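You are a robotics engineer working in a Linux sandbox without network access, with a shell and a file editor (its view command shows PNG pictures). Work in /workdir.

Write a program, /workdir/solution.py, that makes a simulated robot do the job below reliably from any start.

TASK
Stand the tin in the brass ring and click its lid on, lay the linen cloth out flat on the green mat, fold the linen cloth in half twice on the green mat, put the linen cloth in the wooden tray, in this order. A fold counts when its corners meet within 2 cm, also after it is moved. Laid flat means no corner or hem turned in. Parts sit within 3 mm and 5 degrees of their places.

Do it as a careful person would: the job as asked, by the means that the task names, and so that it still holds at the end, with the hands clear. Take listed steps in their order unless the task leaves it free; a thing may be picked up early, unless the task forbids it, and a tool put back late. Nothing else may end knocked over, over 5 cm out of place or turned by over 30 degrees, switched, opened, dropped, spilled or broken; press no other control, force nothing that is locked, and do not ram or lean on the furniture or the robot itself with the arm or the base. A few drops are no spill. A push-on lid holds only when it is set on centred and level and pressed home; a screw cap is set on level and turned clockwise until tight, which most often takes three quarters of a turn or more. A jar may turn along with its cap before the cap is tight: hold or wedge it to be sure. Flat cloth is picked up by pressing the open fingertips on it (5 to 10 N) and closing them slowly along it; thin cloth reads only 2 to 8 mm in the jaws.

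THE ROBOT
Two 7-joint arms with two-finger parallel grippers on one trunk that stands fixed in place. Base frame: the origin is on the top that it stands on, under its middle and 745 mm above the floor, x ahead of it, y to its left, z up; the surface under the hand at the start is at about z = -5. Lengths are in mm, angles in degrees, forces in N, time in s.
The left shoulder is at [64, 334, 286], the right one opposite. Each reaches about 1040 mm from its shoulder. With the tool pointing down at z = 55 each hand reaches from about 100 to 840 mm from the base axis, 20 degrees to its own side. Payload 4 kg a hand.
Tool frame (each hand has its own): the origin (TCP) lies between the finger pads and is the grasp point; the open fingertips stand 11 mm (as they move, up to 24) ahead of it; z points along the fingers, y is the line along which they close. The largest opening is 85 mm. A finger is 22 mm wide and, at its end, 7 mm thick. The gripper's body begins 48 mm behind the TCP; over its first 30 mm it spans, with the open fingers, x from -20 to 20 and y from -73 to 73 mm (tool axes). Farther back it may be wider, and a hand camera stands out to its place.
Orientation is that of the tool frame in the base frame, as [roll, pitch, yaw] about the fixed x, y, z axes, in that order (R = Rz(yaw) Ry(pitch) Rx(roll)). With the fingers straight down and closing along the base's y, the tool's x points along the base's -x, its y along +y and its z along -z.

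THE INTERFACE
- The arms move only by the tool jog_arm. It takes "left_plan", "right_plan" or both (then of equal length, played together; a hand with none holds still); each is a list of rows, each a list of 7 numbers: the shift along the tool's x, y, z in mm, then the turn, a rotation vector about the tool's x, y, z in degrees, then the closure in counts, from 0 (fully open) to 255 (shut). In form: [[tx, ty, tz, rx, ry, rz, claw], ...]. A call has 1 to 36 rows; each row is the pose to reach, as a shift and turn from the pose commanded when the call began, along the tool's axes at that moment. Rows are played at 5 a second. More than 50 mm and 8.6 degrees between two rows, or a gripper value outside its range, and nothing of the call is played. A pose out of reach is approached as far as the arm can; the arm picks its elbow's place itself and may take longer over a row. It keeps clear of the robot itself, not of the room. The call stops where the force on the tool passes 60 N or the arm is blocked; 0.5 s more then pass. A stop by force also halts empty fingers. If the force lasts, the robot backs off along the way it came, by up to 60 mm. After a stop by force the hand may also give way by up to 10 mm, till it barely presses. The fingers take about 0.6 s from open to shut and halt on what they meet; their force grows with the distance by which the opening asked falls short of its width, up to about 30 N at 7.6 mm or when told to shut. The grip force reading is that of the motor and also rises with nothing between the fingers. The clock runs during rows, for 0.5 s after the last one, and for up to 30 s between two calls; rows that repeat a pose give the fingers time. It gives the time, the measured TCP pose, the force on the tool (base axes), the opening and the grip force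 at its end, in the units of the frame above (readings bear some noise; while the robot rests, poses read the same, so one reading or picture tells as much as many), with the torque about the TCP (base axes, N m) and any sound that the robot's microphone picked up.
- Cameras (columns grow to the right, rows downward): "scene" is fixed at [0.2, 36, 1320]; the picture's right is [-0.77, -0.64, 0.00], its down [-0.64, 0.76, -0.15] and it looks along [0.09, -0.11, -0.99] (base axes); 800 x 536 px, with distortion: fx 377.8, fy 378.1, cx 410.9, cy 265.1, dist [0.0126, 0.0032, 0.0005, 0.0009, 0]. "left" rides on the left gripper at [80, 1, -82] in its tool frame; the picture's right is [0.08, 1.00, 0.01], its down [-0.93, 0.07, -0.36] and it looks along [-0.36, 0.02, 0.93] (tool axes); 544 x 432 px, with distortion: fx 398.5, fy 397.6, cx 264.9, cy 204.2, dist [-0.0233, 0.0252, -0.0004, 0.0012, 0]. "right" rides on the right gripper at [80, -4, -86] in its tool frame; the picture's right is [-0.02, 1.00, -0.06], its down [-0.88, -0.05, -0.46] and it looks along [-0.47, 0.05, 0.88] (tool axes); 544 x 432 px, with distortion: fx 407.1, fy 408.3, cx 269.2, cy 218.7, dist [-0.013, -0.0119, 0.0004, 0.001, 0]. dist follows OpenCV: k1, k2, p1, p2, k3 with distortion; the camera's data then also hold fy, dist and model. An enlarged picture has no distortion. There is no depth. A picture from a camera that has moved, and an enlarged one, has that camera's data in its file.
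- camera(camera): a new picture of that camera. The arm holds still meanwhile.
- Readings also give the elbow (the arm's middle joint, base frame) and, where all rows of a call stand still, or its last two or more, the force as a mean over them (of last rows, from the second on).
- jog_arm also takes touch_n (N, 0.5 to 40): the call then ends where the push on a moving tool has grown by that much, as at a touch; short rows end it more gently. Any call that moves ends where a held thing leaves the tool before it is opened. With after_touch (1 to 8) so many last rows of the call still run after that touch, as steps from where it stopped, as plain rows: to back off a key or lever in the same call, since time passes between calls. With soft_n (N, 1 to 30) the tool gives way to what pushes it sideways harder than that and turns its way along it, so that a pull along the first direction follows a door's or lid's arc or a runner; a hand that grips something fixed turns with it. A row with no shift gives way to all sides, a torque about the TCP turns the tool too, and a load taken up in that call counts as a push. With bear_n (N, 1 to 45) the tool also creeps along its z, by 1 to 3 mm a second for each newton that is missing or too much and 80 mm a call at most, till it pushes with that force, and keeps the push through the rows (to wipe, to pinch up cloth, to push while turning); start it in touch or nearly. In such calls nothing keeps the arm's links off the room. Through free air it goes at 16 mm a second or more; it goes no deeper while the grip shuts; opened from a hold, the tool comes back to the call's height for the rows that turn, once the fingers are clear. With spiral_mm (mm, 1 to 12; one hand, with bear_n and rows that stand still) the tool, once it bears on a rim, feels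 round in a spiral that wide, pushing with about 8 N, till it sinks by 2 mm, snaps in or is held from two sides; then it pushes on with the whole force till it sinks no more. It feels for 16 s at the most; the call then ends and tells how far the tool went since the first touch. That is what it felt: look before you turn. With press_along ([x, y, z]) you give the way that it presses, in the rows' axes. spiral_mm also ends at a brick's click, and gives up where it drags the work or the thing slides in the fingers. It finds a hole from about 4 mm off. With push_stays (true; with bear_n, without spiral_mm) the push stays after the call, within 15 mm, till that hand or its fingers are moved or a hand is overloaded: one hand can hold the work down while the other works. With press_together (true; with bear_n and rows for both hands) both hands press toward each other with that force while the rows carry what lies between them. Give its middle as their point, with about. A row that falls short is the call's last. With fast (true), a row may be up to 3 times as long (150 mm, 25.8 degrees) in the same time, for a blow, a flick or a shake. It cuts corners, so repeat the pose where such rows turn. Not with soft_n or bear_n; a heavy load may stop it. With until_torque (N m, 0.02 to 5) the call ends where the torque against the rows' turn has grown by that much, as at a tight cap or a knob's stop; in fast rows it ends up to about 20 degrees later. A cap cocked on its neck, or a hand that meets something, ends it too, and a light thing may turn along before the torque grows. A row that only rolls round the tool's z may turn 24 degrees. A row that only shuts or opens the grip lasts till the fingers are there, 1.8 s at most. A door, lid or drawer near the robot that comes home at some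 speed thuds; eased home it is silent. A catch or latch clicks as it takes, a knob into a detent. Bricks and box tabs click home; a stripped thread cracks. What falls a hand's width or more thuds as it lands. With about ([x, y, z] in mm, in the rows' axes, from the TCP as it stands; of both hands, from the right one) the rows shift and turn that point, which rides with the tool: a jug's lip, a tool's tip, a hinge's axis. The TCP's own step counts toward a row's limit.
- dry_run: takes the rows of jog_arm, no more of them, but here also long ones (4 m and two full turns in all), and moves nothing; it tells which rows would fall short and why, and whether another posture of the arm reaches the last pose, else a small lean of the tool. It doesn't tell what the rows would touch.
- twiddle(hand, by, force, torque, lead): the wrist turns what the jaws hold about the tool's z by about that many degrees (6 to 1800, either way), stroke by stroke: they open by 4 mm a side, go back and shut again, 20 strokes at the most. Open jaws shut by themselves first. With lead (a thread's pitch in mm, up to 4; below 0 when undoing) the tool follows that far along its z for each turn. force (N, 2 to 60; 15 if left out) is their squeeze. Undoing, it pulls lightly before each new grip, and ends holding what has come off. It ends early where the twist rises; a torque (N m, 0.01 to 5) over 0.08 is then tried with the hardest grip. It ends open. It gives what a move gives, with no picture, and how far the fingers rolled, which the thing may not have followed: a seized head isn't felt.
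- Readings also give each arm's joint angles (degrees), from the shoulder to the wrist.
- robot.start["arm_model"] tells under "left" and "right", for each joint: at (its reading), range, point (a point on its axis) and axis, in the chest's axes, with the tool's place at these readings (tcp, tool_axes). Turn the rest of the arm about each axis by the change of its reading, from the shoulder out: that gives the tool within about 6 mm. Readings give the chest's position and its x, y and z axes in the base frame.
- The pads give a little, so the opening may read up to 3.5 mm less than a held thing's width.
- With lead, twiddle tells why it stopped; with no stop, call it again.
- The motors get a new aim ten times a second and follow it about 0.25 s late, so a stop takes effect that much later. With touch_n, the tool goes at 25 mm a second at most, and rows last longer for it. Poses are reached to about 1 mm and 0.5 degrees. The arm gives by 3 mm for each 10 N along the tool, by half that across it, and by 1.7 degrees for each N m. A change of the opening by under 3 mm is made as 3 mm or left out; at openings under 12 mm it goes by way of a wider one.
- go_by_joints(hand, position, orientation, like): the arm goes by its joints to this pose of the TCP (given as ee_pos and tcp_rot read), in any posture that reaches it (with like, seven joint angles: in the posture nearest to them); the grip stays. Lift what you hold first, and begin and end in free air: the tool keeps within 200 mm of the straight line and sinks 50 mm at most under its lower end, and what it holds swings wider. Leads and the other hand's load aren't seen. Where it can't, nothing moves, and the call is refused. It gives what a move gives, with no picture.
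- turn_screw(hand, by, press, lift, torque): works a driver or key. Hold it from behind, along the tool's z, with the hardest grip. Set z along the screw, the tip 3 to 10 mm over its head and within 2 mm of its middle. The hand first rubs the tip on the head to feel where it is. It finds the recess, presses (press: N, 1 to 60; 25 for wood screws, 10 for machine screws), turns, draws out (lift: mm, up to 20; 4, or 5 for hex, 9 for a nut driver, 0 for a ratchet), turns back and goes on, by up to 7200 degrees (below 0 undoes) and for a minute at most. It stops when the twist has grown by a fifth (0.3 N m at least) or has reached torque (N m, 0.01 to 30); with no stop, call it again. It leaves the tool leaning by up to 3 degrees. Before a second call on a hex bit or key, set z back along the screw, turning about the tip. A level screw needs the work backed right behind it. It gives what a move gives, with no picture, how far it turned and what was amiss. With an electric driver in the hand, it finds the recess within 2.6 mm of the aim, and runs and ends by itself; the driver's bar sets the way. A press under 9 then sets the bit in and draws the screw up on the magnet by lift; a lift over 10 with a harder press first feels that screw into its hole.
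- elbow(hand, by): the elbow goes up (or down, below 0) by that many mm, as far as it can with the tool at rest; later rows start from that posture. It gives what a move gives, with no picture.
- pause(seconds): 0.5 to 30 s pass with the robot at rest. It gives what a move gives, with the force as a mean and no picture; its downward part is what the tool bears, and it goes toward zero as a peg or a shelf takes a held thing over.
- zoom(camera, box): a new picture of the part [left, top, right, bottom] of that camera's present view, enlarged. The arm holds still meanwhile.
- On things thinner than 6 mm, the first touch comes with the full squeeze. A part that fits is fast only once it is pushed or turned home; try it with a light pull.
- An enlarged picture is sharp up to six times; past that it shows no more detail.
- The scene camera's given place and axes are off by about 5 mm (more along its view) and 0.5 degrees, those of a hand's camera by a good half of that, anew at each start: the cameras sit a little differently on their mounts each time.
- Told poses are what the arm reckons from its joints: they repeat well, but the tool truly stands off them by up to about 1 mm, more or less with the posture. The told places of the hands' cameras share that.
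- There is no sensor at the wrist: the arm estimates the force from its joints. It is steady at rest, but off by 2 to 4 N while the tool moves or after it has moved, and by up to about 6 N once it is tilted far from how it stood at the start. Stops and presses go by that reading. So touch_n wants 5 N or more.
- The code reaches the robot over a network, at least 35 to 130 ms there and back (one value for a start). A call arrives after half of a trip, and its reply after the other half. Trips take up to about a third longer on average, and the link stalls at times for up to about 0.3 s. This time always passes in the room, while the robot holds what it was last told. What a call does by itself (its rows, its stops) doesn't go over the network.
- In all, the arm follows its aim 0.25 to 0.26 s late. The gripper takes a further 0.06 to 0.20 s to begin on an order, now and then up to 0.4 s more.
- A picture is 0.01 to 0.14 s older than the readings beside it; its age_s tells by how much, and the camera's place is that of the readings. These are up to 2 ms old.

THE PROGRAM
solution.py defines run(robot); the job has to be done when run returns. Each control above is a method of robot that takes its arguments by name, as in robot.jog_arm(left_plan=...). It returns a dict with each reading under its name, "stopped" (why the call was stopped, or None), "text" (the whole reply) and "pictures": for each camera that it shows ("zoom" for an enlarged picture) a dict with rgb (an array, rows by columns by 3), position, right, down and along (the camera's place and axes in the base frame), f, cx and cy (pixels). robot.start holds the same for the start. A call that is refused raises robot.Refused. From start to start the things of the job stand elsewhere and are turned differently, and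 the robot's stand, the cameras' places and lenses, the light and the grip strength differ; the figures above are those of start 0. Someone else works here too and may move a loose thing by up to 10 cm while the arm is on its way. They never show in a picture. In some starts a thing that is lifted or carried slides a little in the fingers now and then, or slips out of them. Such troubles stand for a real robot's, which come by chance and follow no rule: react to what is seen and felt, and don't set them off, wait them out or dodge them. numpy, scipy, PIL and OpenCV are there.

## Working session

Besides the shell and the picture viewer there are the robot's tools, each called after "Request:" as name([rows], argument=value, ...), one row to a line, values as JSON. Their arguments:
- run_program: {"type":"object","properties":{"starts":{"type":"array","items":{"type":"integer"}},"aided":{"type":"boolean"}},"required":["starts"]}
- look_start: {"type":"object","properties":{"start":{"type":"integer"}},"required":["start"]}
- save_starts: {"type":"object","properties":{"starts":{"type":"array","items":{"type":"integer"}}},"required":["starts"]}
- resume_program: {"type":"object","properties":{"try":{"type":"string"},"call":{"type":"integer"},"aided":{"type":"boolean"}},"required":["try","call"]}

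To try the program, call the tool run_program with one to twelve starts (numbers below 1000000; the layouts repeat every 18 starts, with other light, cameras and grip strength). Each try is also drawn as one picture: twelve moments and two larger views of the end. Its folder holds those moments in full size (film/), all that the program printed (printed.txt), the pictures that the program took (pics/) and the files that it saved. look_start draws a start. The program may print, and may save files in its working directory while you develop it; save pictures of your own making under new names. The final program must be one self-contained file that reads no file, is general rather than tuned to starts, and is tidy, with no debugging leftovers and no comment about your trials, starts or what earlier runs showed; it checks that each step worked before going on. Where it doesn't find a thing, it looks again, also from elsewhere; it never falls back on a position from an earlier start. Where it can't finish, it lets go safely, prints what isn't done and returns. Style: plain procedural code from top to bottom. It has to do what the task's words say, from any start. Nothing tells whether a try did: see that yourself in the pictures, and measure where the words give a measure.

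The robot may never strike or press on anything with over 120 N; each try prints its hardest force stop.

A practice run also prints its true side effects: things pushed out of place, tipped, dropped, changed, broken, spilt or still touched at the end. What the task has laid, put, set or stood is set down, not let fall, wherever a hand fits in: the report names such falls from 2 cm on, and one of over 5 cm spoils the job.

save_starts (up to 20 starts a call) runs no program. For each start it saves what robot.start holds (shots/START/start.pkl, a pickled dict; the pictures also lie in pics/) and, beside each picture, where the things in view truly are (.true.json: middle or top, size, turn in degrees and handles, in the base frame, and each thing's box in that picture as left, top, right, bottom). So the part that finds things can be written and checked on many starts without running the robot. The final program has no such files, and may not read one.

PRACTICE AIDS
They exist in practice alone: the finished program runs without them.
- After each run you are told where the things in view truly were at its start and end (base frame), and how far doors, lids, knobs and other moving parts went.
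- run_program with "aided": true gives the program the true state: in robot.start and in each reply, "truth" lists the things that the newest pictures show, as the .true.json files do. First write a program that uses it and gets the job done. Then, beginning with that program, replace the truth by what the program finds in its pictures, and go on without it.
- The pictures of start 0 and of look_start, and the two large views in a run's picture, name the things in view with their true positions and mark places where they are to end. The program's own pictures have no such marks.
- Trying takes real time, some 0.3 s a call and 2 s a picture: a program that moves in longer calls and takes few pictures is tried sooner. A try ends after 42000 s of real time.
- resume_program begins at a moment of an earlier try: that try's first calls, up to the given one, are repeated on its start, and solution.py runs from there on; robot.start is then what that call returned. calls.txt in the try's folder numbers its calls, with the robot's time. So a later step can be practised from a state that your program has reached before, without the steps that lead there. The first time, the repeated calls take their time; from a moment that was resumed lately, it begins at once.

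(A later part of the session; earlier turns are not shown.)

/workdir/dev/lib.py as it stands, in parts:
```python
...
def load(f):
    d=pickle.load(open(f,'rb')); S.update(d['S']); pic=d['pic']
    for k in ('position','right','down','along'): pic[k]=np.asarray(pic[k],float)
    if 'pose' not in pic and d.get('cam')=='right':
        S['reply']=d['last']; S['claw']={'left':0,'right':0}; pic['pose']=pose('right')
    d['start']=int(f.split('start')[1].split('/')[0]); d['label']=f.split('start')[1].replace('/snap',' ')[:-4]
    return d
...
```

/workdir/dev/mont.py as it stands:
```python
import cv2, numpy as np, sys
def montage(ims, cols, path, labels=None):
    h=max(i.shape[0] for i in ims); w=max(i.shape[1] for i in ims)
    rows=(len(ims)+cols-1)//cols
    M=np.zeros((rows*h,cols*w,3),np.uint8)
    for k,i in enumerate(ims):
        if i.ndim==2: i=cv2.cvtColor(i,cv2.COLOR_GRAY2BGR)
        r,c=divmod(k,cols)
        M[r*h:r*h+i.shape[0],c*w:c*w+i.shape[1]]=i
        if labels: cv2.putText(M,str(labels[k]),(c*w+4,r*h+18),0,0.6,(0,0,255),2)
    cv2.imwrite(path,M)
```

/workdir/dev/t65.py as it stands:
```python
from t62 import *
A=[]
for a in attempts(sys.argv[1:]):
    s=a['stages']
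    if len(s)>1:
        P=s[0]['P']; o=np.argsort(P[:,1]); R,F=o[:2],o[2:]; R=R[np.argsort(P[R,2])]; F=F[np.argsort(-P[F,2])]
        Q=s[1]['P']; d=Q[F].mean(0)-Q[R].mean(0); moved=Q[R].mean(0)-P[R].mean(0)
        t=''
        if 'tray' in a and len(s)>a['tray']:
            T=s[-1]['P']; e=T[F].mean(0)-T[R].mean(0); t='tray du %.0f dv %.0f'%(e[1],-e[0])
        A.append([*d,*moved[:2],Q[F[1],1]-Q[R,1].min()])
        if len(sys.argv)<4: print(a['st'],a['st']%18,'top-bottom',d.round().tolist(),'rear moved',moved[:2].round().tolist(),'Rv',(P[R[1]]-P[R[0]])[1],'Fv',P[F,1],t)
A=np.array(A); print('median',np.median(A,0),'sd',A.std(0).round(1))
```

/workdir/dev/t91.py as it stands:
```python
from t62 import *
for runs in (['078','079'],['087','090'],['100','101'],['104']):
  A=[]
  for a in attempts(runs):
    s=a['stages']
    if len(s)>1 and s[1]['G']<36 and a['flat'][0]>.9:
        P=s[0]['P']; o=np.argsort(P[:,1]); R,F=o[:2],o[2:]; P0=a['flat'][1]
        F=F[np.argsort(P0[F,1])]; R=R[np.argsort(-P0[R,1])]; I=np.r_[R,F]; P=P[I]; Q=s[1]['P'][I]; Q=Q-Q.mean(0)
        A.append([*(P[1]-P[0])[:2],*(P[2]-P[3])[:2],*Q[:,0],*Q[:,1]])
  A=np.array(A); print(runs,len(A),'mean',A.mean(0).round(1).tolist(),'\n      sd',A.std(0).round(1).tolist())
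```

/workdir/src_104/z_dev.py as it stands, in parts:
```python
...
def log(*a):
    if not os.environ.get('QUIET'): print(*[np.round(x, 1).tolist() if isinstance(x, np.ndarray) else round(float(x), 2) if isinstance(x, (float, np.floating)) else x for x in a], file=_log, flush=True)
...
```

```bash
cd /workdir/dev; python3 t76.py 105; python3 t65.py 105; sed -i "s/\['104'\])/['104'],['105'])/" t91.py; python3 t91.py; grep -h -B3 "MISHAP the end" ../runs/105_start27[47]/log.txt | cut -c1-250
```

```text
272 #1 oh [23 17] Fv [36 38] slid [-4 -2] rear: f1 [2 0] tk [3 3] lk [1 0] ov [-1 -2] end [-1 -2] | top: ov [22 21] z[33 37] end [-3 3] z[4 16] G16
273 #1 oh [20 14] Fv [22 28] slid [1 -2] rear: f1 [0 4] tk [0 4] lk [-1 3] ov [-5 -2] end [-6 -3] | top: ov [21 20] z[25 30] end [7 -4] z[6 8] G14
274 #1 oh [23 12] Fv [32 34] slid [-4 -2] rear: f1 [0 6] tk [4 13] lk [3 9] ov [3 10] end [3 10] | top: ov [25 25] z[31 32] end [5 -3] z[10 10] G16
274 #3 oh [17 13] Fv [25 25] slid [-6 -9] rear: f1 [0 1] tk [4 4] lk [1 1] ov [0 1] end [1 1] | top: ov [19 19] z[22 24] end [9 9] z[8 10] G13
274 #6 oh [18 16] Fv [29 29] slid [-6 -8] rear: f1 [0 3] tk [5 8] lk [1 3] ov [-2 1] end [-4 -2] | top: ov [21 21] z[27 29] end [2 3] z[11 12] G14
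275 #1 oh [14 17] Fv [25 29] slid [-5 -2] rear: f1 [1 0] tk [4 4] lk [0 1] ov [-3 -3] end [-6 -6] | top: ov [17 16] z[21 27] end [5 4] z[6 9] G18
276 #1 oh [19 15] Fv [27 32] slid [4 -5] rear: f1 [0 0] tk [0 0] lk [-4 -7] ov [-9 -12] end [-8 -12] | top: ov [15 14] z[23 30] end [-1 -6] z[2 3] G12
276 #2 oh [21 16] Fv [35 32] slid [1 -4] rear: f1 [0 1] tk [1 3] lk [-2 -2] ov [-7 -9] end [-9 -9] | top: ov [17 18] z[32 32] end [-10 -6] z[7 11] G12
277 #2 oh [23 16] Fv [34 27] slid [-6 -3] rear: f1 [0 5] tk [2 8] lk [0 5] ov [-1 2] end [-6 -8] | top: ov [23 24] z[34 28] end [-10 2] z[18 16] G17
278 #1 oh [23 23] Fv [36 29] slid [-4 -1] rear: f1 [0 14] tk [0 15] lk [-1 13] ov [-3 12] end [-4 10] | top: ov [23 25] z[36 30] end [-5 7] z[12 10] G20
278 #2 oh [22 15] Fv [32 32] slid [-7 -2] rear: f1 [0 6] tk [3 9] lk [3 8] ov [3 7] end [1 5] | top: ov [26 26] z[32 35] end [-2 4] z[8 22] G23
279 #1 oh [21 21] Fv [35 28] slid [-2 0] rear: f1 [0 0] tk [2 2] lk [0 0] ov [-5 -6] end [-8 -8] | top: ov [18 21] z[33 28] end [-9 4] z[6 9] G16
280 #1 oh [17 17] Fv [28 25] slid [-8 -6] rear: f1 [0 5] tk [5 12] lk [3 8] ov [2 8] end [3 6] | top: ov [23 23] z[28 27] end [-3 2] z[5 8] G10
280 #2 oh [23 15] Fv [34 30] slid [-8 -2] rear: f1 [2 0] tk [4 0] lk [5 2] ov [5 2] end [5 3] | top: ov [20 22] z[33 31] end [-5 4] z[11 15] G16
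280 #3 oh [18 15] Fv [28 25] slid [-4 0] rear: f1 [0 7] tk [0 8] lk [-2 4] ov [-1 6] end [-1 3] | top: ov [19 21] z[26 25] end [1 8] z[13 11] G13
281 #1 oh [30 20] Fv [42 37] slid [-4 -2] rear: f1 [0 14] tk [4 17] lk [1 16] ov [-2 11] end [0 11] | top: ov [29 31] z[42 37] end [2 12] z[20 16] G23
281 #2 oh [18 14] Fv [32 30] slid [-7 -8] rear: f1 [5 0] tk [13 8] lk [10 5] ov [9 6] end [9 5] | top: ov [23 24] z[28 28] end [5 14] z[12 25] G24
282 #1 oh [17 15] Fv [27 29] slid [-8 -3] rear: f1 [0 4] tk [5 8] lk [5 7] ov [5 8] end [1 3] | top: ov [23 22] z[23 27] end [-1 -1] z[4 7] G7
283 #1 oh [16 15] Fv [30 29] slid [0 -4] rear: f1 [0 5] tk [2 8] lk [0 5] ov [-1 4] end [-1 4] | top: ov [14 15] z[26 28] end [-1 2] z[2 8] G9
272 2 top-bottom [0.0, 2.0, 8.0] rear moved [-0.0, -2.0] Rv -2 Fv [35 36] tray du -0 dv 4
273 3 top-bottom [2.0, 6.0, 0.0] rear moved [-2.0, -6.0] Rv 4 Fv [23 28] tray du 0 dv 6
274 4 top-bottom [2.0, -6.0, 9.0] rear moved [2.0, 4.0] Rv 6 Fv [32 35] 
274 4 top-bottom [4.0, 8.0, 6.0] rear moved [-4.0, 0.0] Rv 1 Fv [23 25] 
274 4 top-bottom [0.0, 6.0, 8.0] rear moved [-0.0, -4.0] Rv 3 Fv [27 28] tray du -2 dv 4
275 5 top-bottom [6.0, 10.0, 4.0] rear moved [0.0, -6.0] Rv -1 Fv [22 26] tray du -0 dv 5
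276 6 top-bottom [4.0, 6.0, 2.0] rear moved [-2.0, -10.0] Rv 0 Fv [27 33] 
276 6 top-bottom [-2.0, 1.0, 8.0] rear moved [-0.0, -10.0] Rv 1 Fv [32 31] tray du -2 dv 2
277 7 top-bottom [-1.0, 3.0, 8.0] rear moved [-2.0, -10.0] Rv 5 Fv [35 27] 
278 8 top-bottom [-10.0, -2.0, 10.0] rear moved [-0.0, -4.0] Rv 14 Fv [36 28] 
278 8 top-bottom [-4.0, -2.0, 14.0] rear moved [2.0, 0.0] Rv 6 Fv [29 29] tray du -6 dv -2
279 9 top-bottom [4.0, 6.0, 4.0] rear moved [-1.0, -8.0] Rv 0 Fv [35 27] tray du 2 dv 6
280 10 top-bottom [0.0, -5.0, 5.0] rear moved [0.0, 2.0] Rv 5 Fv [27 24] 
280 10 top-bottom [-4.0, -4.0, 10.0] rear moved [5.0, 3.0] Rv -2 Fv [33 26] 
280 10 top-bottom [-2.0, 4.0, 6.0] rear moved [2.0, -2.0] Rv 7 Fv [25 25] tray du -5 dv 3
281 11 top-bottom [2.0, 2.0, 11.0] rear moved [-1.0, -2.0] Rv 14 Fv [43 38] 
281 11 top-bottom [1.0, 2.0, 16.0] rear moved [0.0, 4.0] Rv -5 Fv [30 27] 
282 12 top-bottom [-2.0, -3.0, 3.0] rear moved [1.0, 0.0] Rv 4 Fv [27 27] tray du -2 dv -2
283 13 top-bottom [-1.0, -1.0, 4.0] rear moved [1.0, -1.0] Rv 5 Fv [28 29] tray du -2 dv -2
median [ 0.   1.5  7.5 -0.5 -2.5  6. ] sd [3.6 4.5 3.9 2.  4.5 5. ]
['078', '079'] 33 mean [5.5, 1.0, 6.0, 0.2, -3.2, 2.4, 3.6, -2.8, 2.7, 3.7, -5.3, -1.1] 
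      sd [5.2, 5.3, 5.0, 4.1, 3.8, 3.3, 3.4, 4.2, 4.5, 5.7, 4.3, 5.4]
['087', '090'] 12 mean [5.2, -1.4, 9.7, 0.8, -0.7, 4.4, 2.7, -6.4, 0.5, -2.0, -1.6, 3.1] 
      sd [6.7, 7.4, 5.3, 3.7, 5.7, 3.5, 3.9, 4.3, 5.0, 3.5, 2.7, 4.4]
['100', '101'] 31 mean [5.2, 4.4, 3.3, 0.8, -2.5, 2.3, 0.9, -0.7, -2.3, 0.9, -2.9, 4.2] 
      sd [4.9, 4.8, 6.5, 4.6, 4.3, 2.7, 3.6, 4.2, 3.7, 4.0, 4.4, 4.4]
['104'] 17 mean [5.5, 3.7, 3.5, 0.5, -2.7, 1.7, 1.9, -0.9, -0.0, 1.9, -4.6, 2.8] 
      sd [6.0, 4.2, 3.4, 5.3, 2.9, 3.7, 2.9, 4.3, 4.8, 3.4, 4.3, 6.1]
['105'] 19 mean [4.7, 4.2, 3.0, 1.9, -2.6, 2.5, 1.5, -1.5, -2.3, 0.6, -2.1, 3.7] 
      sd [3.7, 4.2, 3.4, 4.0, 2.8, 2.2, 2.5, 2.2, 2.3, 3.7, 3.8, 2.8]
NOTE excess [-0.0, 4.0] wavy 4 blunt 5 gap 10
NOTE stripes [21.1, 51.2, 81.7] [0.0, 0.0, 0.0]
overhangs {'left': np.float64(39.7), 'right': np.float64(39.8)} [28.0, 16.0] [43.7, 43.8]
MISHAP the end of the cloth does not lie at the table's edge
--
NOTE excess [1.0, 1.0] wavy 3 blunt 3 gap 14
NOTE stripes [23.1, 54.2, 84.0] [0.0, 0.0, 0.0]
overhangs {'left': np.float64(33.8), 'right': np.float64(36.8)} [19.0, 39.0] [37.8, 34.7]
MISHAP the end of the cloth does not lie at the table's edge
--
NOTE excess [-2.0, 2.0] wavy 3 blunt 3 gap 14
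NOTE stripes [22.7, 52.4, 82.5] [0.0, 0.0, 0.0]
overhangs {'left': np.float64(37.9), 'right': np.float64(41.5)} [30.0, 41.5] [41.9, 41.5]
MISHAP the end of the cloth does not lie at the table's edge
--
NOTE excess [1.0, -1.0] wavy 3 blunt 4 gap 16
NOTE stripes [23.1, 51.7, 82.0] [0.0, 0.0, 0.0]
overhangs {'left': np.float64(39.8), 'right': np.float64(35.1)} [40.0, 25.5] [39.6, 39.1]
MISHAP the end of the cloth does not lie at the table's edge
```

```bash
cd /workdir; cat src/d_clothsee.py
```

```text
# ---------------------------------------------------------------- seeing the cloth

def circle(middle, radius, z):
    return lifted(np.asarray(middle) + radius * way(np.arange(0, 360, 20)), z)


def open_mat(view):
    """The cells of a plan view in which nothing but the mat or the cloth can show."""
    z0, picture = S['z0'], view['picture']
    free = covered(view, [spot(*corner) for corner in product((S['end'], S['far end']), (0, S['back'] - S['front']))])
    tray = corners_of(*S['tray'])
    trunk = circle([0, 0], 58, z0), circle([-60, 0], 58, z0), circle([10, 0], 62, z0 + 90), circle([-30, 0], 40, 350)
    hiding = [[lifted(tray, z0), lifted(tray, z0 + TRAY_RIM + 2)], trunk]
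    hiding += [[circle(foot, 76, z0), circle(foot, 62, 330)] for foot in FOOT.values()]
    for body in hiding:
        free &= ~covered(view, shadow(picture, np.vstack(body), z0))
    return grown(free & view['seen'], -4)


def find_stripes(picture, middle, contrast):
    """Points on the cloth's blue stripes, wherever it lies, or None."""
    view = plan_view(picture, middle, 400, S['z0'] + 12)
    blue = blur(view['colour'][..., 2] - view['colour'][..., 0], 1)
    light = view['colour'][..., 2]
    thin = cv2.morphologyEx(blue, cv2.MORPH_TOPHAT, cv2.getStructuringElement(cv2.MORPH_ELLIPSE, (13, 13)))
    dark = cv2.morphologyEx(view['colour'][..., 0], cv2.MORPH_BLACKHAT, np.ones((13, 13)))
    stripes = grown(view['seen'], -8) & (np.minimum(thin, dark) > contrast)
    stripes &= light > np.median(light[view['seen']]) + .05
    stripes &= cv2.morphologyEx(light, cv2.MORPH_BLACKHAT, np.ones((13, 13))) < 2 * thin
    lines = stripes & (blur(stripes, 5) > .12)
    if blur(stripes, 35).max() < .02 or not lines.any():
        return None
    labels = ndimage.label(grown(lines, 22))[0]
    return view['grid'][stripes & (labels == np.argmax(np.bincount(labels[stripes])[1:]) + 1)]


def mat_view(picture, earlier=None):
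    """A plan view of the place of work. A further picture only fills in what the earlier view did not show."""
    view = plan_view(picture, spot(S['work'], -175), 400, S['z0'] + 2)
    view['free'] = open_mat(view)
    if earlier is not None:
        cast = np.median((earlier['colour'] - view['colour'])[earlier['free'] & view['free']], axis=0)
        view['colour'] = np.where(earlier['free'][..., None], earlier['colour'], view['colour'] + cast)
        view.update(picture=earlier['picture'], seen=view['seen'] | earlier['seen'],
                    free=view['free'] | earlier['free'])
    return view


def find_cloth(view):
    """The cloth's shape where it lies on the open mat, or None."""
    free = view['free']
    green = blur(view['colour'] @ GREEN, .6)
    top = np.percentile(green[free], 90)
    values, cut = np.clip(green[free], top - .45, top), top - .12
    for _ in range(8):
        if not (values < cut).any():
            return None
        cut = (np.median(values[values < cut]) + np.median(values[values >= cut])) / 2
    pale = grown(grown(free & (green < cut), -2), 2)
    core = largest(grown(pale, -7))
    if core.sum() < 3000:
        return None
    mask = ndimage.binary_fill_holes(largest(pale & grown(core, 30)))
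    red = view['colour'][..., 0]
    if np.median(red[mask & ~grown(mask, -9)]) - np.median(red[free & grown(mask, 9) & ~mask]) < .2:
        return None
    edge = outline(view, mask)
    blue = blur(view['colour'][..., 2] - view['colour'][..., 0], 1.2)
    slope = (cv2.Sobel(blue, cv2.CV_32F, 1, 0) + 1j * cv2.Sobel(blue, cv2.CV_32F, 0, 1)) * grown(mask, -4)
    cloth = dict(view, mask=mask, edge=edge, hidden=~grown(free, -3)[cells(view, edge)],
                 middle=view['grid'][mask].mean(0), stripes=-slope ** 2)
    stripes = (blur(cloth['stripes'].real, 10) + 1j * blur(cloth['stripes'].imag, 10))[cells(view, edge)]
    along = (np.roll(edge, -10, 0) - np.roll(edge, 10, 0)) @ [1, 1j]
    cloth['with the weave'] = np.exp(-(wrap(np.degrees(np.angle(along) - np.angle(stripes) / 2), 90) / 12) ** 2 / 2)
    cloth['tips'] = find_tips(cloth)
    return cloth


def find_cloth_in_bay(picture):
    """The cloth's outline against the wood of the tray's large bay, or None."""
    middle, angle, size = S['bay']
    view = plan_view(picture, middle, 170, S['z0'] + TRAY_FLOOR + 3)
    bay, blue = covered(view, corners_of(middle, angle, size + 4)) & view['seen'], view['colour'][..., 2]
    wood, linen = np.percentile(blue[bay], [12, 60])
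    if linen - wood < .4:
        return None
    edge = outline(view, grown(grown(bay & (blue > .35 * wood + .65 * linen), -2), 2))
    return dict(view, edge=edge, hidden=~grown(bay, -2)[cells(view, edge)])


def fit_line(points):
    """A line through points: its middle, its direction and the points' mean distance from it."""
    middle = points.mean(0)
    _, spread, axes = np.linalg.svd(points - middle, full_matrices=False)
    return middle, axes[0] * np.sign(axes[0] @ (points[-1] - points[0]) + 1e-9), spread[1] / np.sqrt(len(points))


def crossing(first, second):
    return first[0] + first[1] * cross(second[0] - first[0], second[1]) / (cross(first[1], second[1]) + 1e-9)


def stripe_order(cloth, part):
    """How far the stripes in a part of the cloth all run the same way (0 to 1)."""
    return abs(cloth['stripes'][part].sum()) / (np.abs(cloth['stripes'][part]).sum() + 1e-9)


def find_tips(cloth):
    """The points of the outline, each with a measure of how much it looks like one of the cloth's own corners."""
    edge, count = cloth['edge'], len(cloth['edge'])

    def bend(near, far):
        before, after = np.roll(edge, near, 0) - np.roll(edge, far, 0), np.roll(edge, -far, 0) - np.roll(edge, -near, 0)
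        return np.degrees(np.arctan2(cross(before, after), (before * after).sum(1)))

    tips = []
    for i in np.flatnonzero((bend(0, 9) == ndimage.maximum_filter1d(bend(0, 9), 25, mode='wrap')) & (bend(3, 16) > 35)):
        if cloth['hidden'][(i + np.arange(-8, 9)) % count].any():
            continue
        sides = [fit_line(edge[(i + sign * np.arange(4, 34)) % count]) for sign in (1, -1)]
        angle = max((heading(sides[1][1]) - heading(sides[0][1]) + 60) % 360 - 60, 0)
        inner = edge[i] + way(heading(sides[0][1]) + angle / 2) * 12
        near = covered(cloth, circle(inner, 30, 0)[:, :2])
        order, weave = stripe_order(cloth, near), np.degrees(np.angle(cloth['stripes'][near].sum())) / 2
        skew = max(abs(wrap(heading(side[1]) - weave, 90)) for side in sides)
        blunt = length(crossing(*sides) - edge[i])
        bent = max(side[2] for side in sides)
        faults = [(angle - 90) / 18, skew / 14, bent / 1.3, max(blunt - 2, 0) / 2.5, (1 - order) / .35]
        tips.append(dict(index=i, at=edge[i], corner=float(np.exp(-np.square(faults).sum() / 2))))
    return tips


def four_sides(cloth):
    """The corners of the quadrangle that fits the outline, and how far that strays from its sides and each corner."""
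    edge = cloth['edge']
    angle = cv2.minAreaRect(np.float32(edge))[2]
    ends = [np.argmax(edge @ way(angle + 45 + 90 * k)) for k in range(4)]
    runs = [edge[(a + np.arange(max((b - a) % len(edge), 20))) % len(edge)][6:-6]
            for a, b in zip(ends, np.roll(ends, -1))]
    lines = [fit_line(run) for run in runs]
    corners = np.array([crossing(lines[k - 1], lines[k]) for k in range(4)])
    wavy = max(np.abs(cross(run - line[0], line[1])).max() for run, line in zip(runs, lines))
    blunt = ((corners - edge[ends]) * way(angle + 45 + 90 * np.arange(4))).sum(1)
    return corners, wavy, blunt


def tips_of(cloth, corners):
    """The points of the outline that stand out farthest toward these corners."""
    return np.array([cloth['edge'][np.argmax(cloth['edge'] @ (corner - corners.mean(0)))] for corner in corners])


def side_lengths(corners):
    return np.linalg.norm(np.roll(corners, -1, 0) - corners, axis=1)


def hem_beyond(picture, point, outward):
    """How far beyond a point the cloth ends, going by the step in the blue light, in which its stripes hardly show."""
    along, out = np.arange(-12, 13.)[:, None, None], np.arange(-22, 22, .5)
    colour, seen = sample(picture, point + along * way(heading(outward) + 90) + out[:, None] * outward, S['z0'] + 2)
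    return out[(ndimage.gaussian_filter1d(np.exp(colour[..., 2]), 3, axis=1, order=1) * seen).sum(0).argmin()]


def stripe_end(stripes, row):
    """The row and column where a stripe, followed toward the first column, stops or jogs onto a lower layer."""
    track, level = [], []
    for column in range(70, -1, -1):
        first = max(round(row) - 4, 0)
        near = stripes[first:first + 9, column]
        row = first + np.average(np.arange(len(near)), weights=np.maximum(near - .4 * near.max(), 1e-9))
        track.append(row)
        level.append(near.max())
        if column < 50 and (abs(row - track[-5] - (track[-5] - track[-17]) / 3) > 1.5 or level[-1] < .4 * level[-4]):
            break
    return np.mean(track[-9:-4]), column


def top_layer_short(cloth, corners):
    """How far the top layer ends short of the first of these corners, going by its nearest stripes."""
    sides, ticks = np.array([unit(corners[k] - corners[0]) for k in (1, 3)]), np.arange(125.)
    colour, _ = sample(cloth['picture'], corners[0] + np.stack(np.meshgrid(ticks, ticks), -1) @ sides, cloth['z'])
    blue = blur(colour[..., 2] - 1.5 * colour[..., 0], 1)
    blue = max(blue, blue.T, key=lambda image: np.abs(np.diff(image[20:, 20:], axis=0)).sum())
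    stripes = ndimage.white_tophat(blue, (13, 1))
    profile, spacing = stripes[:, 46:54].mean(1), S['side'] / 11.6
    rows = 10 + find_peaks(profile[10:], height=.3 * np.percentile(profile[12:], 96), distance=15)[0][:3]
    if len(rows) < 2:
        return spacing
    rows, ends = np.transpose([stripe_end(stripes, row) for row in rows])
    log('NOTE', 'stripes', rows, ends)
    short = max(np.median(ends) - 1, ends[:2].mean()), rows[0] - 24, 3 * (rows[1] - rows[0] - spacing)
    return length(np.maximum(short, 0))


def look_at_cloth(aim, height):
    """The cloth on the mat as seen from above, or None. If a part of it is out of view, look there too."""
    park('left')
    log_tag('cloth')
    cloth = None
    for _ in range(3):
        cloth = find_cloth(mat_view(look_at(aim, height), cloth))
        if cloth is None:
            break
        unseen = ~grown(cloth['seen'], -9)[cells(cloth, cloth['edge'])]
        if not unseen.any():
            break
        aim = aim + unit(cloth['edge'][unseen].mean(0) - aim) * 80
    log_cloth(cloth)
    return cloth
```

```bash
cd /workdir/dev; grep -h -B14 "MISHAP the end" ../runs/105_start27[47]/log.txt | grep -E "^(CLOTH|laid|AT|overh|MISHAP)" | cut -c1-200; echo; grep -h -E "^(AT air|overhangs)" ../runs/105_start*/log.txt | sed 's/np.float64//g' | awk '/^AT/{a=$3;getline;print a,$0}' | cut -c1-120; grep -c "MISHAP the end" ../runs/10[014]_start*/log.txt | grep -v ":0"
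```

```text
AT air 280
laid l t 1088.4 rt 2258 call 404 [560.7, -107.1, 22.7, 36.5, -0.0, -0.1, 255.0] F [0.5, -0.1, 0.8] w 2.5 4.7 J [37, 65, -11, 50, 11, 65, 97]
laid r t 1088.4 rt 2258 call 404 [314.7, -291.8, 24.6, 217.0, -1.8, -0.4, 255.0] F [-0.1, -0.8, -0.8] w 2.5 7.5 J [4, 32, -6, 140, 16, 11, 12]
CLOTH 0.48 top 16 [[54, 38, -30], [58, -283, 1], [62, -275, 3], [50, 46, -25]]
overhangs {'left': np.float64(39.7), 'right': np.float64(39.8)} [28.0, 16.0] [43.7, 43.8]
MISHAP the end of the cloth does not lie at the table's edge
AT air 280
laid l t 1780.1 rt 3619 call 651 [559.4, -107.4, 22.4, 36.7, 0.1, 0.1, 255.0] F [1.0, 1.2, 0.5] w 2.0 26.2 J [38, 65, -8, 51, 8, 65, 98]
laid r t 1780.1 rt 3619 call 651 [313.8, -293.4, 26.0, 216.7, -2.5, -0.7, 255.0] F [-1.0, -0.8, 1.4] w 2.0 26.7 J [4, 32, -6, 139, 17, 12, 11]
CLOTH 0.5 top 19 [[64, -283, 1], [56, 37, -23], [47, 36, -25], [50, -287, 4]]
overhangs {'left': np.float64(33.8), 'right': np.float64(36.8)} [19.0, 39.0] [37.8, 34.7]
MISHAP the end of the cloth does not lie at the table's edge
AT air 280
laid l t 2047.4 rt 4205 call 745 [560.2, -107.4, 23.7, 36.6, -0.0, -0.3, 255.0] F [-1.5, -0.2, 2.0] w 2.0 25.8 J [37, 65, -11, 51, 11, 65, 97]
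laid r t 2047.4 rt 4205 call 745 [314.2, -291.4, 24.3, 216.9, -1.7, -0.3, 255.0] F [-0.2, 0.3, -0.3] w 2.5 4.0 J [4, 32, -6, 140, 18, 11, 10]
CLOTH 0.49 top 16 [[62, -282, 5], [58, 47, -19], [45, 50, -22], [58, -278, 4]]
overhangs {'left': np.float64(37.9), 'right': np.float64(41.5)} [30.0, 41.5] [41.9, 41.5]
MISHAP the end of the cloth does not lie at the table's edge
AT air 240
laid l t 2395.2 rt 4635 call 839 [510.4, -50.9, 28.5, 39.7, 0.3, -0.2, 255.0] F [-0.1, -0.7, -0.9] w 2.4 8.4 J [38, 54, -4, 74, 4, 52, 97]
laid r t 2395.2 rt 4635 call 839 [278.1, -247.0, 30.0, 219.6, -5.6, -2.5, 255.0] F [0.9, 1.6, 1.4] w 2.0 26.3 J [14, 31, -10, 140, 18, 16, 0]
CLOTH 0.48 top 14 [[55, 49, -13], [61, -276, 12], [58, -286, 7], [51, 38, -24]]
overhangs {'left': np.float64(39.8), 'right': np.float64(35.1)} [40.0, 25.5] [39.6, 39.1]
MISHAP the end of the cloth does not lie at the table's edge

280 overhangs {'left': (22.9), 'right': (16.9)} [24.5, 17.5] [21.4, 16.4]
250 overhangs {'left': (19.8), 'right': (14.5)} [18.5, 14.0] [21.0, 15.1]
280 overhangs {'left': (23.3), 'right': (12.0)} [24.5, 14.0] [22.1, 9.9]
280 overhangs {'left': (39.7), 'right': (39.8)} [28.0, 16.0] [43.7, 43.8]
280 overhangs {'left': (17.1), 'right': (13.3)} [18.5, 15.0] [15.7, 11.5]
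280 overhangs {'left': (33.8), 'right': (36.8)} [19.0, 39.0] [37.8, 34.7]
280 overhangs {'left': (37.9), 'right': (41.5)} [30.0, 41.5] [41.9, 41.5]
280 overhangs {'left': (18.5), 'right': (16.2)} [19.0, 19.0] [18.0, 13.4]
280 overhangs {'left': (14.4), 'right': (17.1)} [18.5, 20.0] [10.4, 14.2]
250 overhangs {'left': (19.2), 'right': (15.4)} [19.5, 16.0] [18.9, 14.7]
240 overhangs {'left': (21.2), 'right': (15.8)} [19.0, 15.5] [23.4, 16.0]
240 overhangs {'left': (39.8), 'right': (35.1)} [40.0, 25.5] [39.6, 39.1]
240 overhangs {'left': (23.3), 'right': (15.6)} [26.0, 17.0] [20.5, 14.1]
280 overhangs {'left': (22.8), 'right': (22.8)} [32.5, 25.5] [18.8, 20.2]
280 overhangs {'left': (22.1), 'right': (14.9)} [23.0, 16.0] [21.2, 13.9]
280 overhangs {'left': (21.3), 'right': (20.7)} [25.0, 22.0] [17.7, 19.5]
220 overhangs {'left': (17.0), 'right': (16.7)} [18.0, 18.5] [16.0, 15.0]
220 overhangs {'left': (22.6), 'right': (15.3)} [25.0, 16.5] [20.2, 14.0]
220 overhangs {'left': (18.0), 'right': (15.2)} [17.5, 16.0] [18.6, 14.4]
280 overhangs {'left': (30.2), 'right': (20.0)} [32.5, 23.0] [27.8, 16.9]
280 overhangs {'left': (18.5), 'right': (13.8)} [18.5, 14.0] [18.4, 13.6]
280 AT air 270
260 overhangs {'left': (16.4), 'right': (15.3)} [17.5, 16.5] [15.3, 14.1]
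../runs/101_start239/log.txt:1
../runs/104_start1003/log.txt:1
```

```bash
cd /workdir/dev; cat pv.py; ls ../runs/105_start274/pics | head -5; ls ../runs/105_start274/pics | wc -l; grep -n -E "^ *(40[2-9]|41[0-1])[ :.]" ../runs/105_start274/calls.txt | cut -c1-260; grep -n -A12 "call 404" ../runs/105_start274/log.txt | cut -c1-220 | head -30
```

```text
import sys,glob,cv2,os
sys.path.insert(0,'/workdir/dev')
from mont import montage
run,cols,w=sys.argv[1],int(sys.argv[2]),int(sys.argv[3]); sel=sys.argv[4]
fs=sorted(glob.glob(f'/workdir/runs/{run}/pics/*_right.png'),key=lambda f:int(os.path.basename(f).split('_')[0]))
num=lambda f:int(os.path.basename(f).split('_')[0])
if ':' in sel:
    a,b,*st=sel.split(':'); keep=[f for k,f in enumerate(fs) if int(a)<=num(f)<=int(b) and num(f)-num(fs[k-1])>3]; keep=keep[::int(st[0])] if st else keep
else: keep=[f for f in fs if str(num(f)) in sel.split(',')]
montage([cv2.resize(cv2.imread(f),(w,w*432//544),interpolation=cv2.INTER_AREA) for f in keep],cols,sys.argv[5] if len(sys.argv)>5 else '/workdir/out/m1.png',[num(f) for f in keep]); print(len(keep))
000_left.json
000_left.png
000_right.json
000_right.png
000_scene.json
248
402:402 1076.9 s jog_arm
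403:403 1082.3 s jog_arm
404:404 1088.4 s jog_arm
405:405 1089.6 s jog_arm
406:406 1091.7 s jog_arm
407:407 1095.1 s go_by_joints
408:408 1096.5 s jog_arm
409:409 1098.8 s go_by_joints
410:410 1100.1 s jog_arm
411:411 1100.2 s camera
296:laid l t 1088.4 rt 2258 call 404 [560.7, -107.1, 22.7, 36.5, -0.0, -0.1, 255.0] F [0.5, -0.1, 0.8] w 2.5 4.7 J [37, 65, -11, 50, 11, 65, 97]
297:laid r t 1088.4 rt 2258 call 404 [314.7, -291.8, 24.6, 217.0, -1.8, -0.4, 255.0] F [-0.1, -0.8, -0.8] w 2.5 7.5 J [4, 32, -6, 140, 16, 11, 12]
298-FOLD1
299-  snap 49 cloth call 411 t 1100.1
300-CLOTH 0.48 top 16 [[54, 38, -30], [58, -283, 1], [62, -275, 3], [50, 46, -25]]
301-   seen [280.0, 159.0, 282.0, 170.0] skew -4 1 wavy 3.8 blunt 5.3 hidden 175 [[63, -3], [64, -284], [-104, -284], [-110, -3]]
302-NOTE excess [-0.0, 4.0] wavy 4 blunt 5 gap 10
303-NOTE stripes [21.1, 51.2, 81.7] [0.0, 0.0, 0.0]
304-overhangs {'left': np.float64(39.7), 'right': np.float64(39.8)} [28.0, 16.0] [43.7, 43.8]
305-MISHAP the end of the cloth does not lie at the table's edge
306-put down l t 1100.1 rt 2276 call 411 [450.4, 400.3, 229.6, 100.2, 0.0, 0.0, 0.0] F [-2.0, -0.8, 1.1] w 85.2 0.0 J [-9, 16, 1, 102, 0, 62, 91]
307-put down r t 1100.1 rt 2276 call 411 [365.4, -176.8, 395.3, 218.9, 13.7, 6.6, 0.0] F [0.6, 1.2, -3.1] w 84.8 0.0 J [24, -7, -2, 99, 0, 73, 13]
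308-  snap 50 cloth call 414 t 1107.3
309-CLOTH 0.48 top 16 [[54, 38, -30], [58, -283, 1], [62, -275, 3], [50, 46, -25]]
```

```bash
cd /workdir/dev; ls ../runs/105_start274/pics | grep -E "^(411|414|65[0-9]|75[0-9]|50[0-9]|51[0-9])_" | grep png; python3 pv.py 105_start274 3 544 411,658,752,414; grep -E "^(down|pinch) " ../runs/105_start274/log.txt | grep -E "call (39[0-9]|40[0-2]|64[0-9]|74[0-2]|73[5-9]|48[0-9]|49[0-9]|82[0-9]|83[0-9])" | cut -c1-170
```

```text
505_right.png
516_right.png
659_right.png
down l t 1066.0 rt 2157 call 400 [246.0, -29.9, 17.1, 127.5, 0.1, 0.1, 129.0] F [-0.4, -1.1, 1.3] w 42.5 0.1 J [62, 40, -1, 114, 2, 26, -12]
down r t 1066.0 rt 2157 call 400 [434.9, -276.0, 17.0, 307.2, -0.1, 0.1, 129.0] F [-0.3, 0.4, 1.8] w 42.0 0.3 J [6, 38, -2, 120, 3, 22, 116]
pinch l t 1073.8 rt 2195 call 401 [247.0, -30.9, 19.3, 127.6, 0.3, -0.0, 255.0] F [1.4, -0.1, 4.7] w 2.5 4.2 J [62, 39, -1, 114, 2, 26, -12]
pinch r t 1073.8 rt 2195 call 401 [434.9, -275.6, 18.7, 307.2, 0.2, 0.0, 255.0] F [0.5, 0.2, 5.0] w 2.5 7.6 J [6, 38, -2, 120, 3, 22, 116]
down l t 1338.4 rt 2714 call 494 [246.4, -42.9, 17.5, 129.6, -0.1, -0.1, 129.0] F [0.9, 0.4, 0.6] w 42.0 0.0 J [63, 40, 0, 112, 0, 27, -13]
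down r t 1338.4 rt 2714 call 494 [444.7, -285.7, 17.2, 309.3, -0.2, -0.0, 129.0] F [0.3, 0.4, 1.3] w 42.5 0.2 J [5, 39, -2, 118, 3, 24, 120]
pinch l t 1351.1 rt 2756 call 495 [247.0, -43.3, 19.1, 129.8, -0.1, -0.3, 255.0] F [0.2, 1.8, 5.7] w 2.0 26.0 J [63, 40, 0, 112, 0, 27, -13]
pinch r t 1351.1 rt 2756 call 495 [445.5, -285.2, 18.8, 309.4, 0.1, -0.0, 255.0] F [-0.6, 1.4, 4.1] w 2.5 9.9 J [5, 38, -2, 118, 4, 24, 120]
down l t 1756.6 rt 3530 call 647 [249.0, -37.5, 17.5, 128.4, -0.1, 0.1, 129.0] F [-0.5, -0.2, 1.9] w 42.5 0.1 J [62, 40, 0, 113, 0, 27, -11]
down r t 1756.6 rt 3530 call 647 [442.8, -282.0, 17.2, 308.2, 0.0, 0.0, 129.0] F [1.3, -1.0, 1.6] w 42.5 0.0 J [5, 38, -2, 118, 3, 23, 118]
pinch l t 1765.5 rt 3558 call 648 [249.1, -38.3, 19.1, 128.4, 0.0, -0.2, 255.0] F [1.2, 0.9, 5.5] w 2.0 26.1 J [62, 40, 0, 113, 0, 27, -12]
pinch r t 1765.5 rt 3558 call 648 [442.7, -281.7, 18.7, 308.2, 0.4, 0.2, 255.0] F [0.0, 0.9, 3.2] w 2.5 3.0 J [5, 38, -2, 118, 4, 23, 118]
down l t 2024.5 rt 4092 call 741 [258.1, -49.3, 17.4, 126.3, -0.1, 0.1, 129.0] F [0.3, 1.4, 2.0] w 42.5 0.1 J [62, 41, -1, 110, 1, 29, -10]
down r t 2024.5 rt 4092 call 741 [440.9, -300.2, 17.2, 306.0, -0.0, -0.3, 129.0] F [-2.9, 1.2, 1.7] w 42.5 0.1 J [3, 38, -2, 119, 4, 23, 118]
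pinch l t 2032.5 rt 4128 call 742 [258.4, -49.6, 18.9, 126.4, 0.1, -0.0, 255.0] F [0.3, 1.7, 5.4] w 2.0 25.7 J [62, 41, -1, 110, 1, 29, -10]
pinch r t 2032.5 rt 4128 call 742 [441.2, -299.6, 19.0, 306.0, 0.3, 0.1, 255.0] F [-1.1, 1.4, 4.5] w 2.5 3.9 J [2, 38, -2, 119, 4, 23, 118]
down l t 2299.9 rt 4743 call 836 [245.1, -40.6, 17.5, 130.2, 0.1, -0.0, 129.0] F [-0.2, 1.4, 1.8] w 42.8 0.0 J [63, 40, 0, 113, 0, 27, -14]
down r t 2299.9 rt 4743 call 836 [447.7, -281.0, 17.0, 310.3, 0.1, -0.1, 129.0] F [0.5, -0.5, 1.0] w 42.5 0.2 J [5, 39, -2, 117, 4, 24, 120]
pinch l t 2307.7 rt 4785 call 837 [245.9, -41.5, 19.0, 130.2, 0.3, -0.3, 255.0] F [1.4, 0.7, 4.0] w 2.5 6.8 J [63, 40, 0, 113, 0, 27, -14]
pinch r t 2307.7 rt 4785 call 837 [448.4, -281.0, 19.0, 310.3, 0.2, 0.2, 255.0] F [-1.1, 0.0, 2.8] w 2.5 7.4 J [5, 39, -3, 117, 4, 24, 120]Traceback (most recent call last):
  File "/workdir/dev/pv.py", line 10, in <module>
    montage([cv2.resize(cv2.imread(f),(w,w*432//544),interpolation=cv2.INTER_AREA) for f in keep],cols,sys.argv[5] if len(sys.argv)>5 else '/workdir/out/m1.png',[num(f) for f in keep]); print(len(keep))
    ~~~~~~~^^^^^^^^^^^^^^^^^^^^^^^^^^^^^^^^^^^^^^^^^^^^^^^^^^^^^^^^^^^^^^^^^^^^^^^^^^^^^^^^^^^^^^^^^^^^^^^^^^^^^^^^^^^^^^^^^^^^^^^^^^^^^^^^^^^^^^^^^^^^^^^^^^^^^^^^^^^^^^^^^^^^^^^^^^^^^
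  File "/workdir/dev/mont.py", line 3, in montage
    h=max(i.shape[0] for i in ims); w=max(i.shape[1] for i in ims)
ValueError: max() iterable argument is empty
```

View /workdir/out/m1.png

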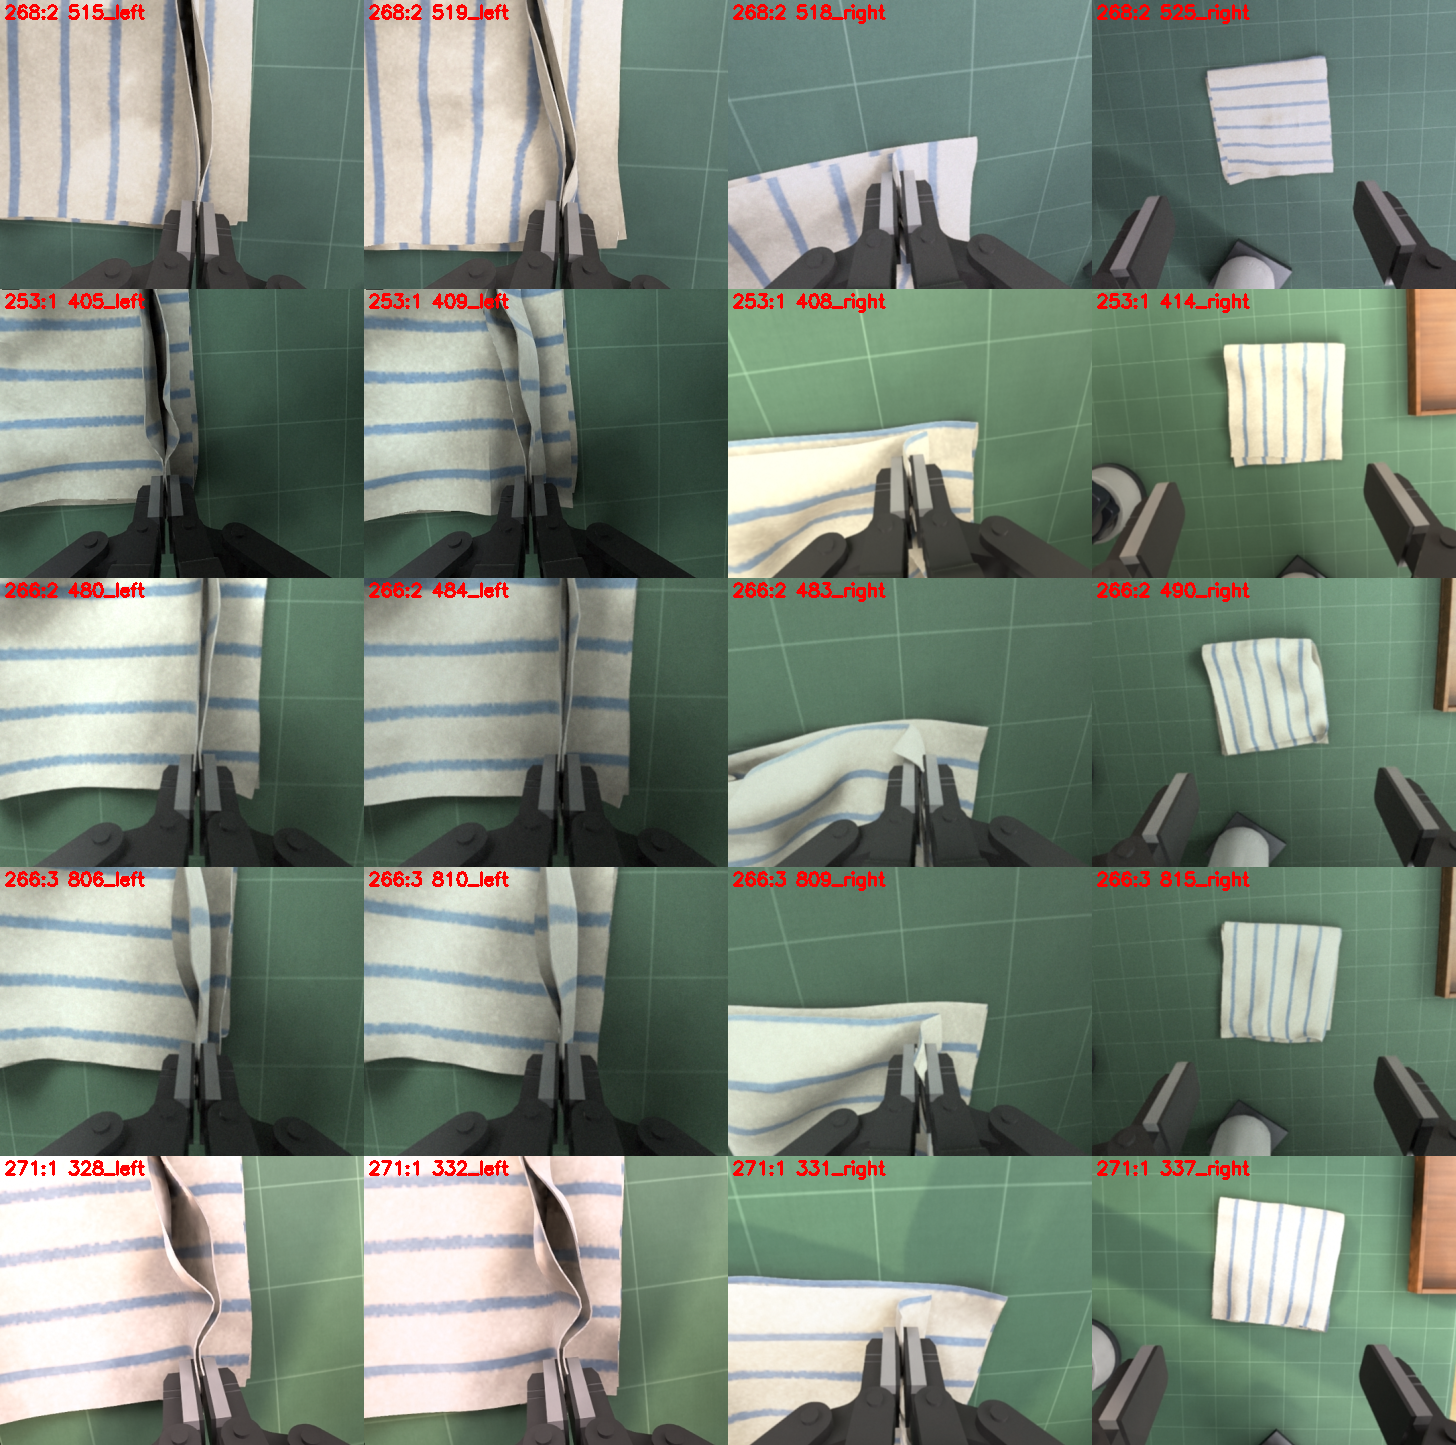

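```bash
cd /workdir/dev; ls ../runs/105_start274/pics | grep -E "^(4[01][0-9]|6[56][0-9]|7[56][0-9])_" | grep png | tr '\n' ' '; python3 pv.py 105_start274 3 544 412,659,753; grep -E "^laid" ../runs/105_start*/log.txt | sed 's/.*start//; s/.log.txt//' | awk '{printf "%s %s %s | ", $1,$2,$8; for(i=1;i<=NF;i++) if($i=="w") printf "w %s %s", $(i+1),$(i+2); if($2=="r") printf "\n"; else printf "   ";}'
```

```text
403_right.png 415_right.png 659_right.png 768_right.png 1
272:laid l 356 | w 2.4 6.4   272:laid r 356 | w 2.4 5.0
273:laid l 240 | w 2.3 4.6   273:laid r 240 | w 2.3 8.3
274:laid l 218 | w 2.0 11.2   274:laid r 218 | w 2.0 25.7
274:laid l 404 | w 2.5 4.7   274:laid r 404 | w 2.5 7.5
274:laid l 498 | w 2.0 25.3   274:laid r 498 | w 2.5 9.8
274:laid l 651 | w 2.0 26.2   274:laid r 651 | w 2.0 26.7
274:laid l 745 | w 2.0 25.8   274:laid r 745 | w 2.5 4.0
274:laid l 840 | w 2.5 6.3   274:laid r 840 | w 2.5 7.2
275:laid l 306 | w 2.1 26.6   275:laid r 306 | w 2.1 26.7
276:laid l 227 | w 2.6 10.5   276:laid r 227 | w 2.6 5.4
276:laid l 551 | w 1.9 13.2   276:laid r 551 | w 2.6 4.8
277:laid l 839 | w 2.4 8.4   277:laid r 839 | w 2.0 26.3
277:laid l 928 | w 2.4 4.2   277:laid r 928 | w 2.0 26.8
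278:laid l 241 | w 2.4 3.6   278:laid r 241 | w 2.4 4.6
278:laid l 898 | w 2.4 4.4   278:laid r 898 | w 2.4 4.9
279:laid l 363 | w 2.5 3.1   279:laid r 363 | w 1.9 24.6
280:laid l 253 | w 2.4 7.3   280:laid r 253 | w 1.9 40.9
280:laid l 434 | w 2.4 5.1   280:laid r 434 | w 2.4 8.2
280:laid l 697 | w 1.9 8.7   280:laid r 697 | w 2.4 5.5
281:laid l 437 | w 1.9 37.3   281:laid r 437 | w 1.9 37.4
281:laid l 682 | w 1.9 12.7   281:laid r 682 | w 2.4 7.6
281:laid l 976 | w 2.4 3.6   281:laid r 976 | w 2.4 4.9
282:laid l 185 | w 2.2 27.6   282:laid r 185 | w 2.5 4.3
283:laid l 227 | w 2.0 23.5   283:laid r 227 | w 2.0 22.8
```

View /workdir/out/m1.png

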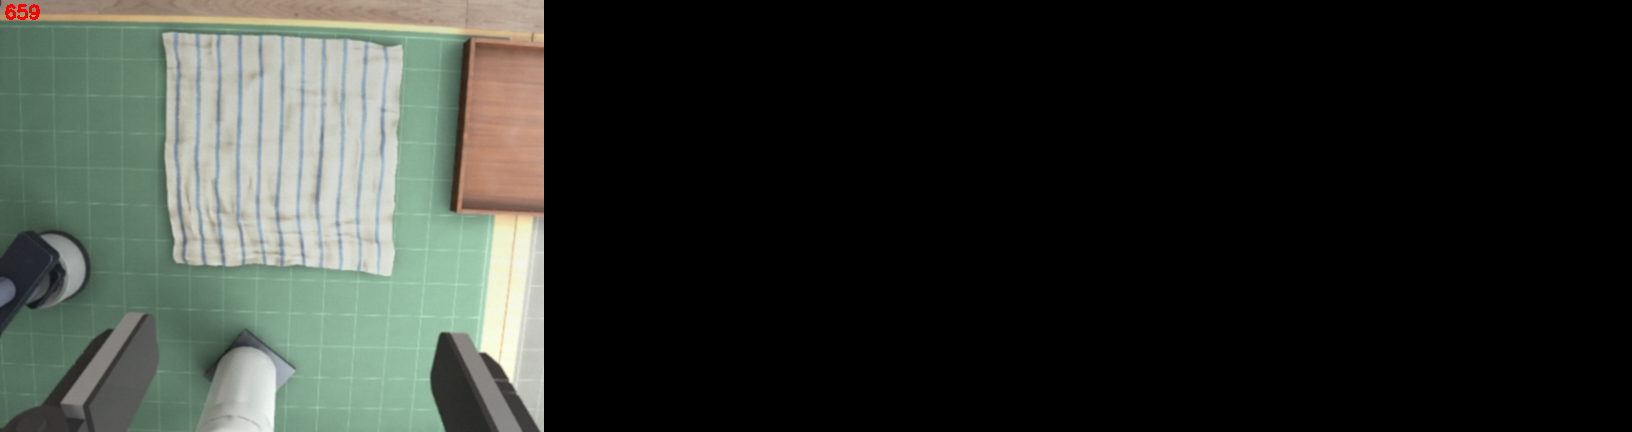

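```bash
cd /workdir/dev; cat > t97.py <<'E'
import sys,pickle,cv2,re
from mont import montage
ims=[];lab=[]
for run in sys.argv[2:]:
    L=open(f'/workdir/runs/{run}/log.txt').read().split('\n')
    for l in L:
        if l.startswith('  snap'): n=int(l.split()[1])
        if sys.argv[1] in l:
            p=pickle.load(open(f'/workdir/runs/{run}/snap{n:02d}.pkl','rb')); ims.append(p['pic']['rgb'][...,::-1].copy()); lab.append(f'{run[9:]}:{n}')
montage(ims,3,'/workdir/out/m1.png',lab)
E
python3 t97.py "MISHAP the end" 105_start274 105_start277 101_start239 104_start1003
```

```text
(no output)
```

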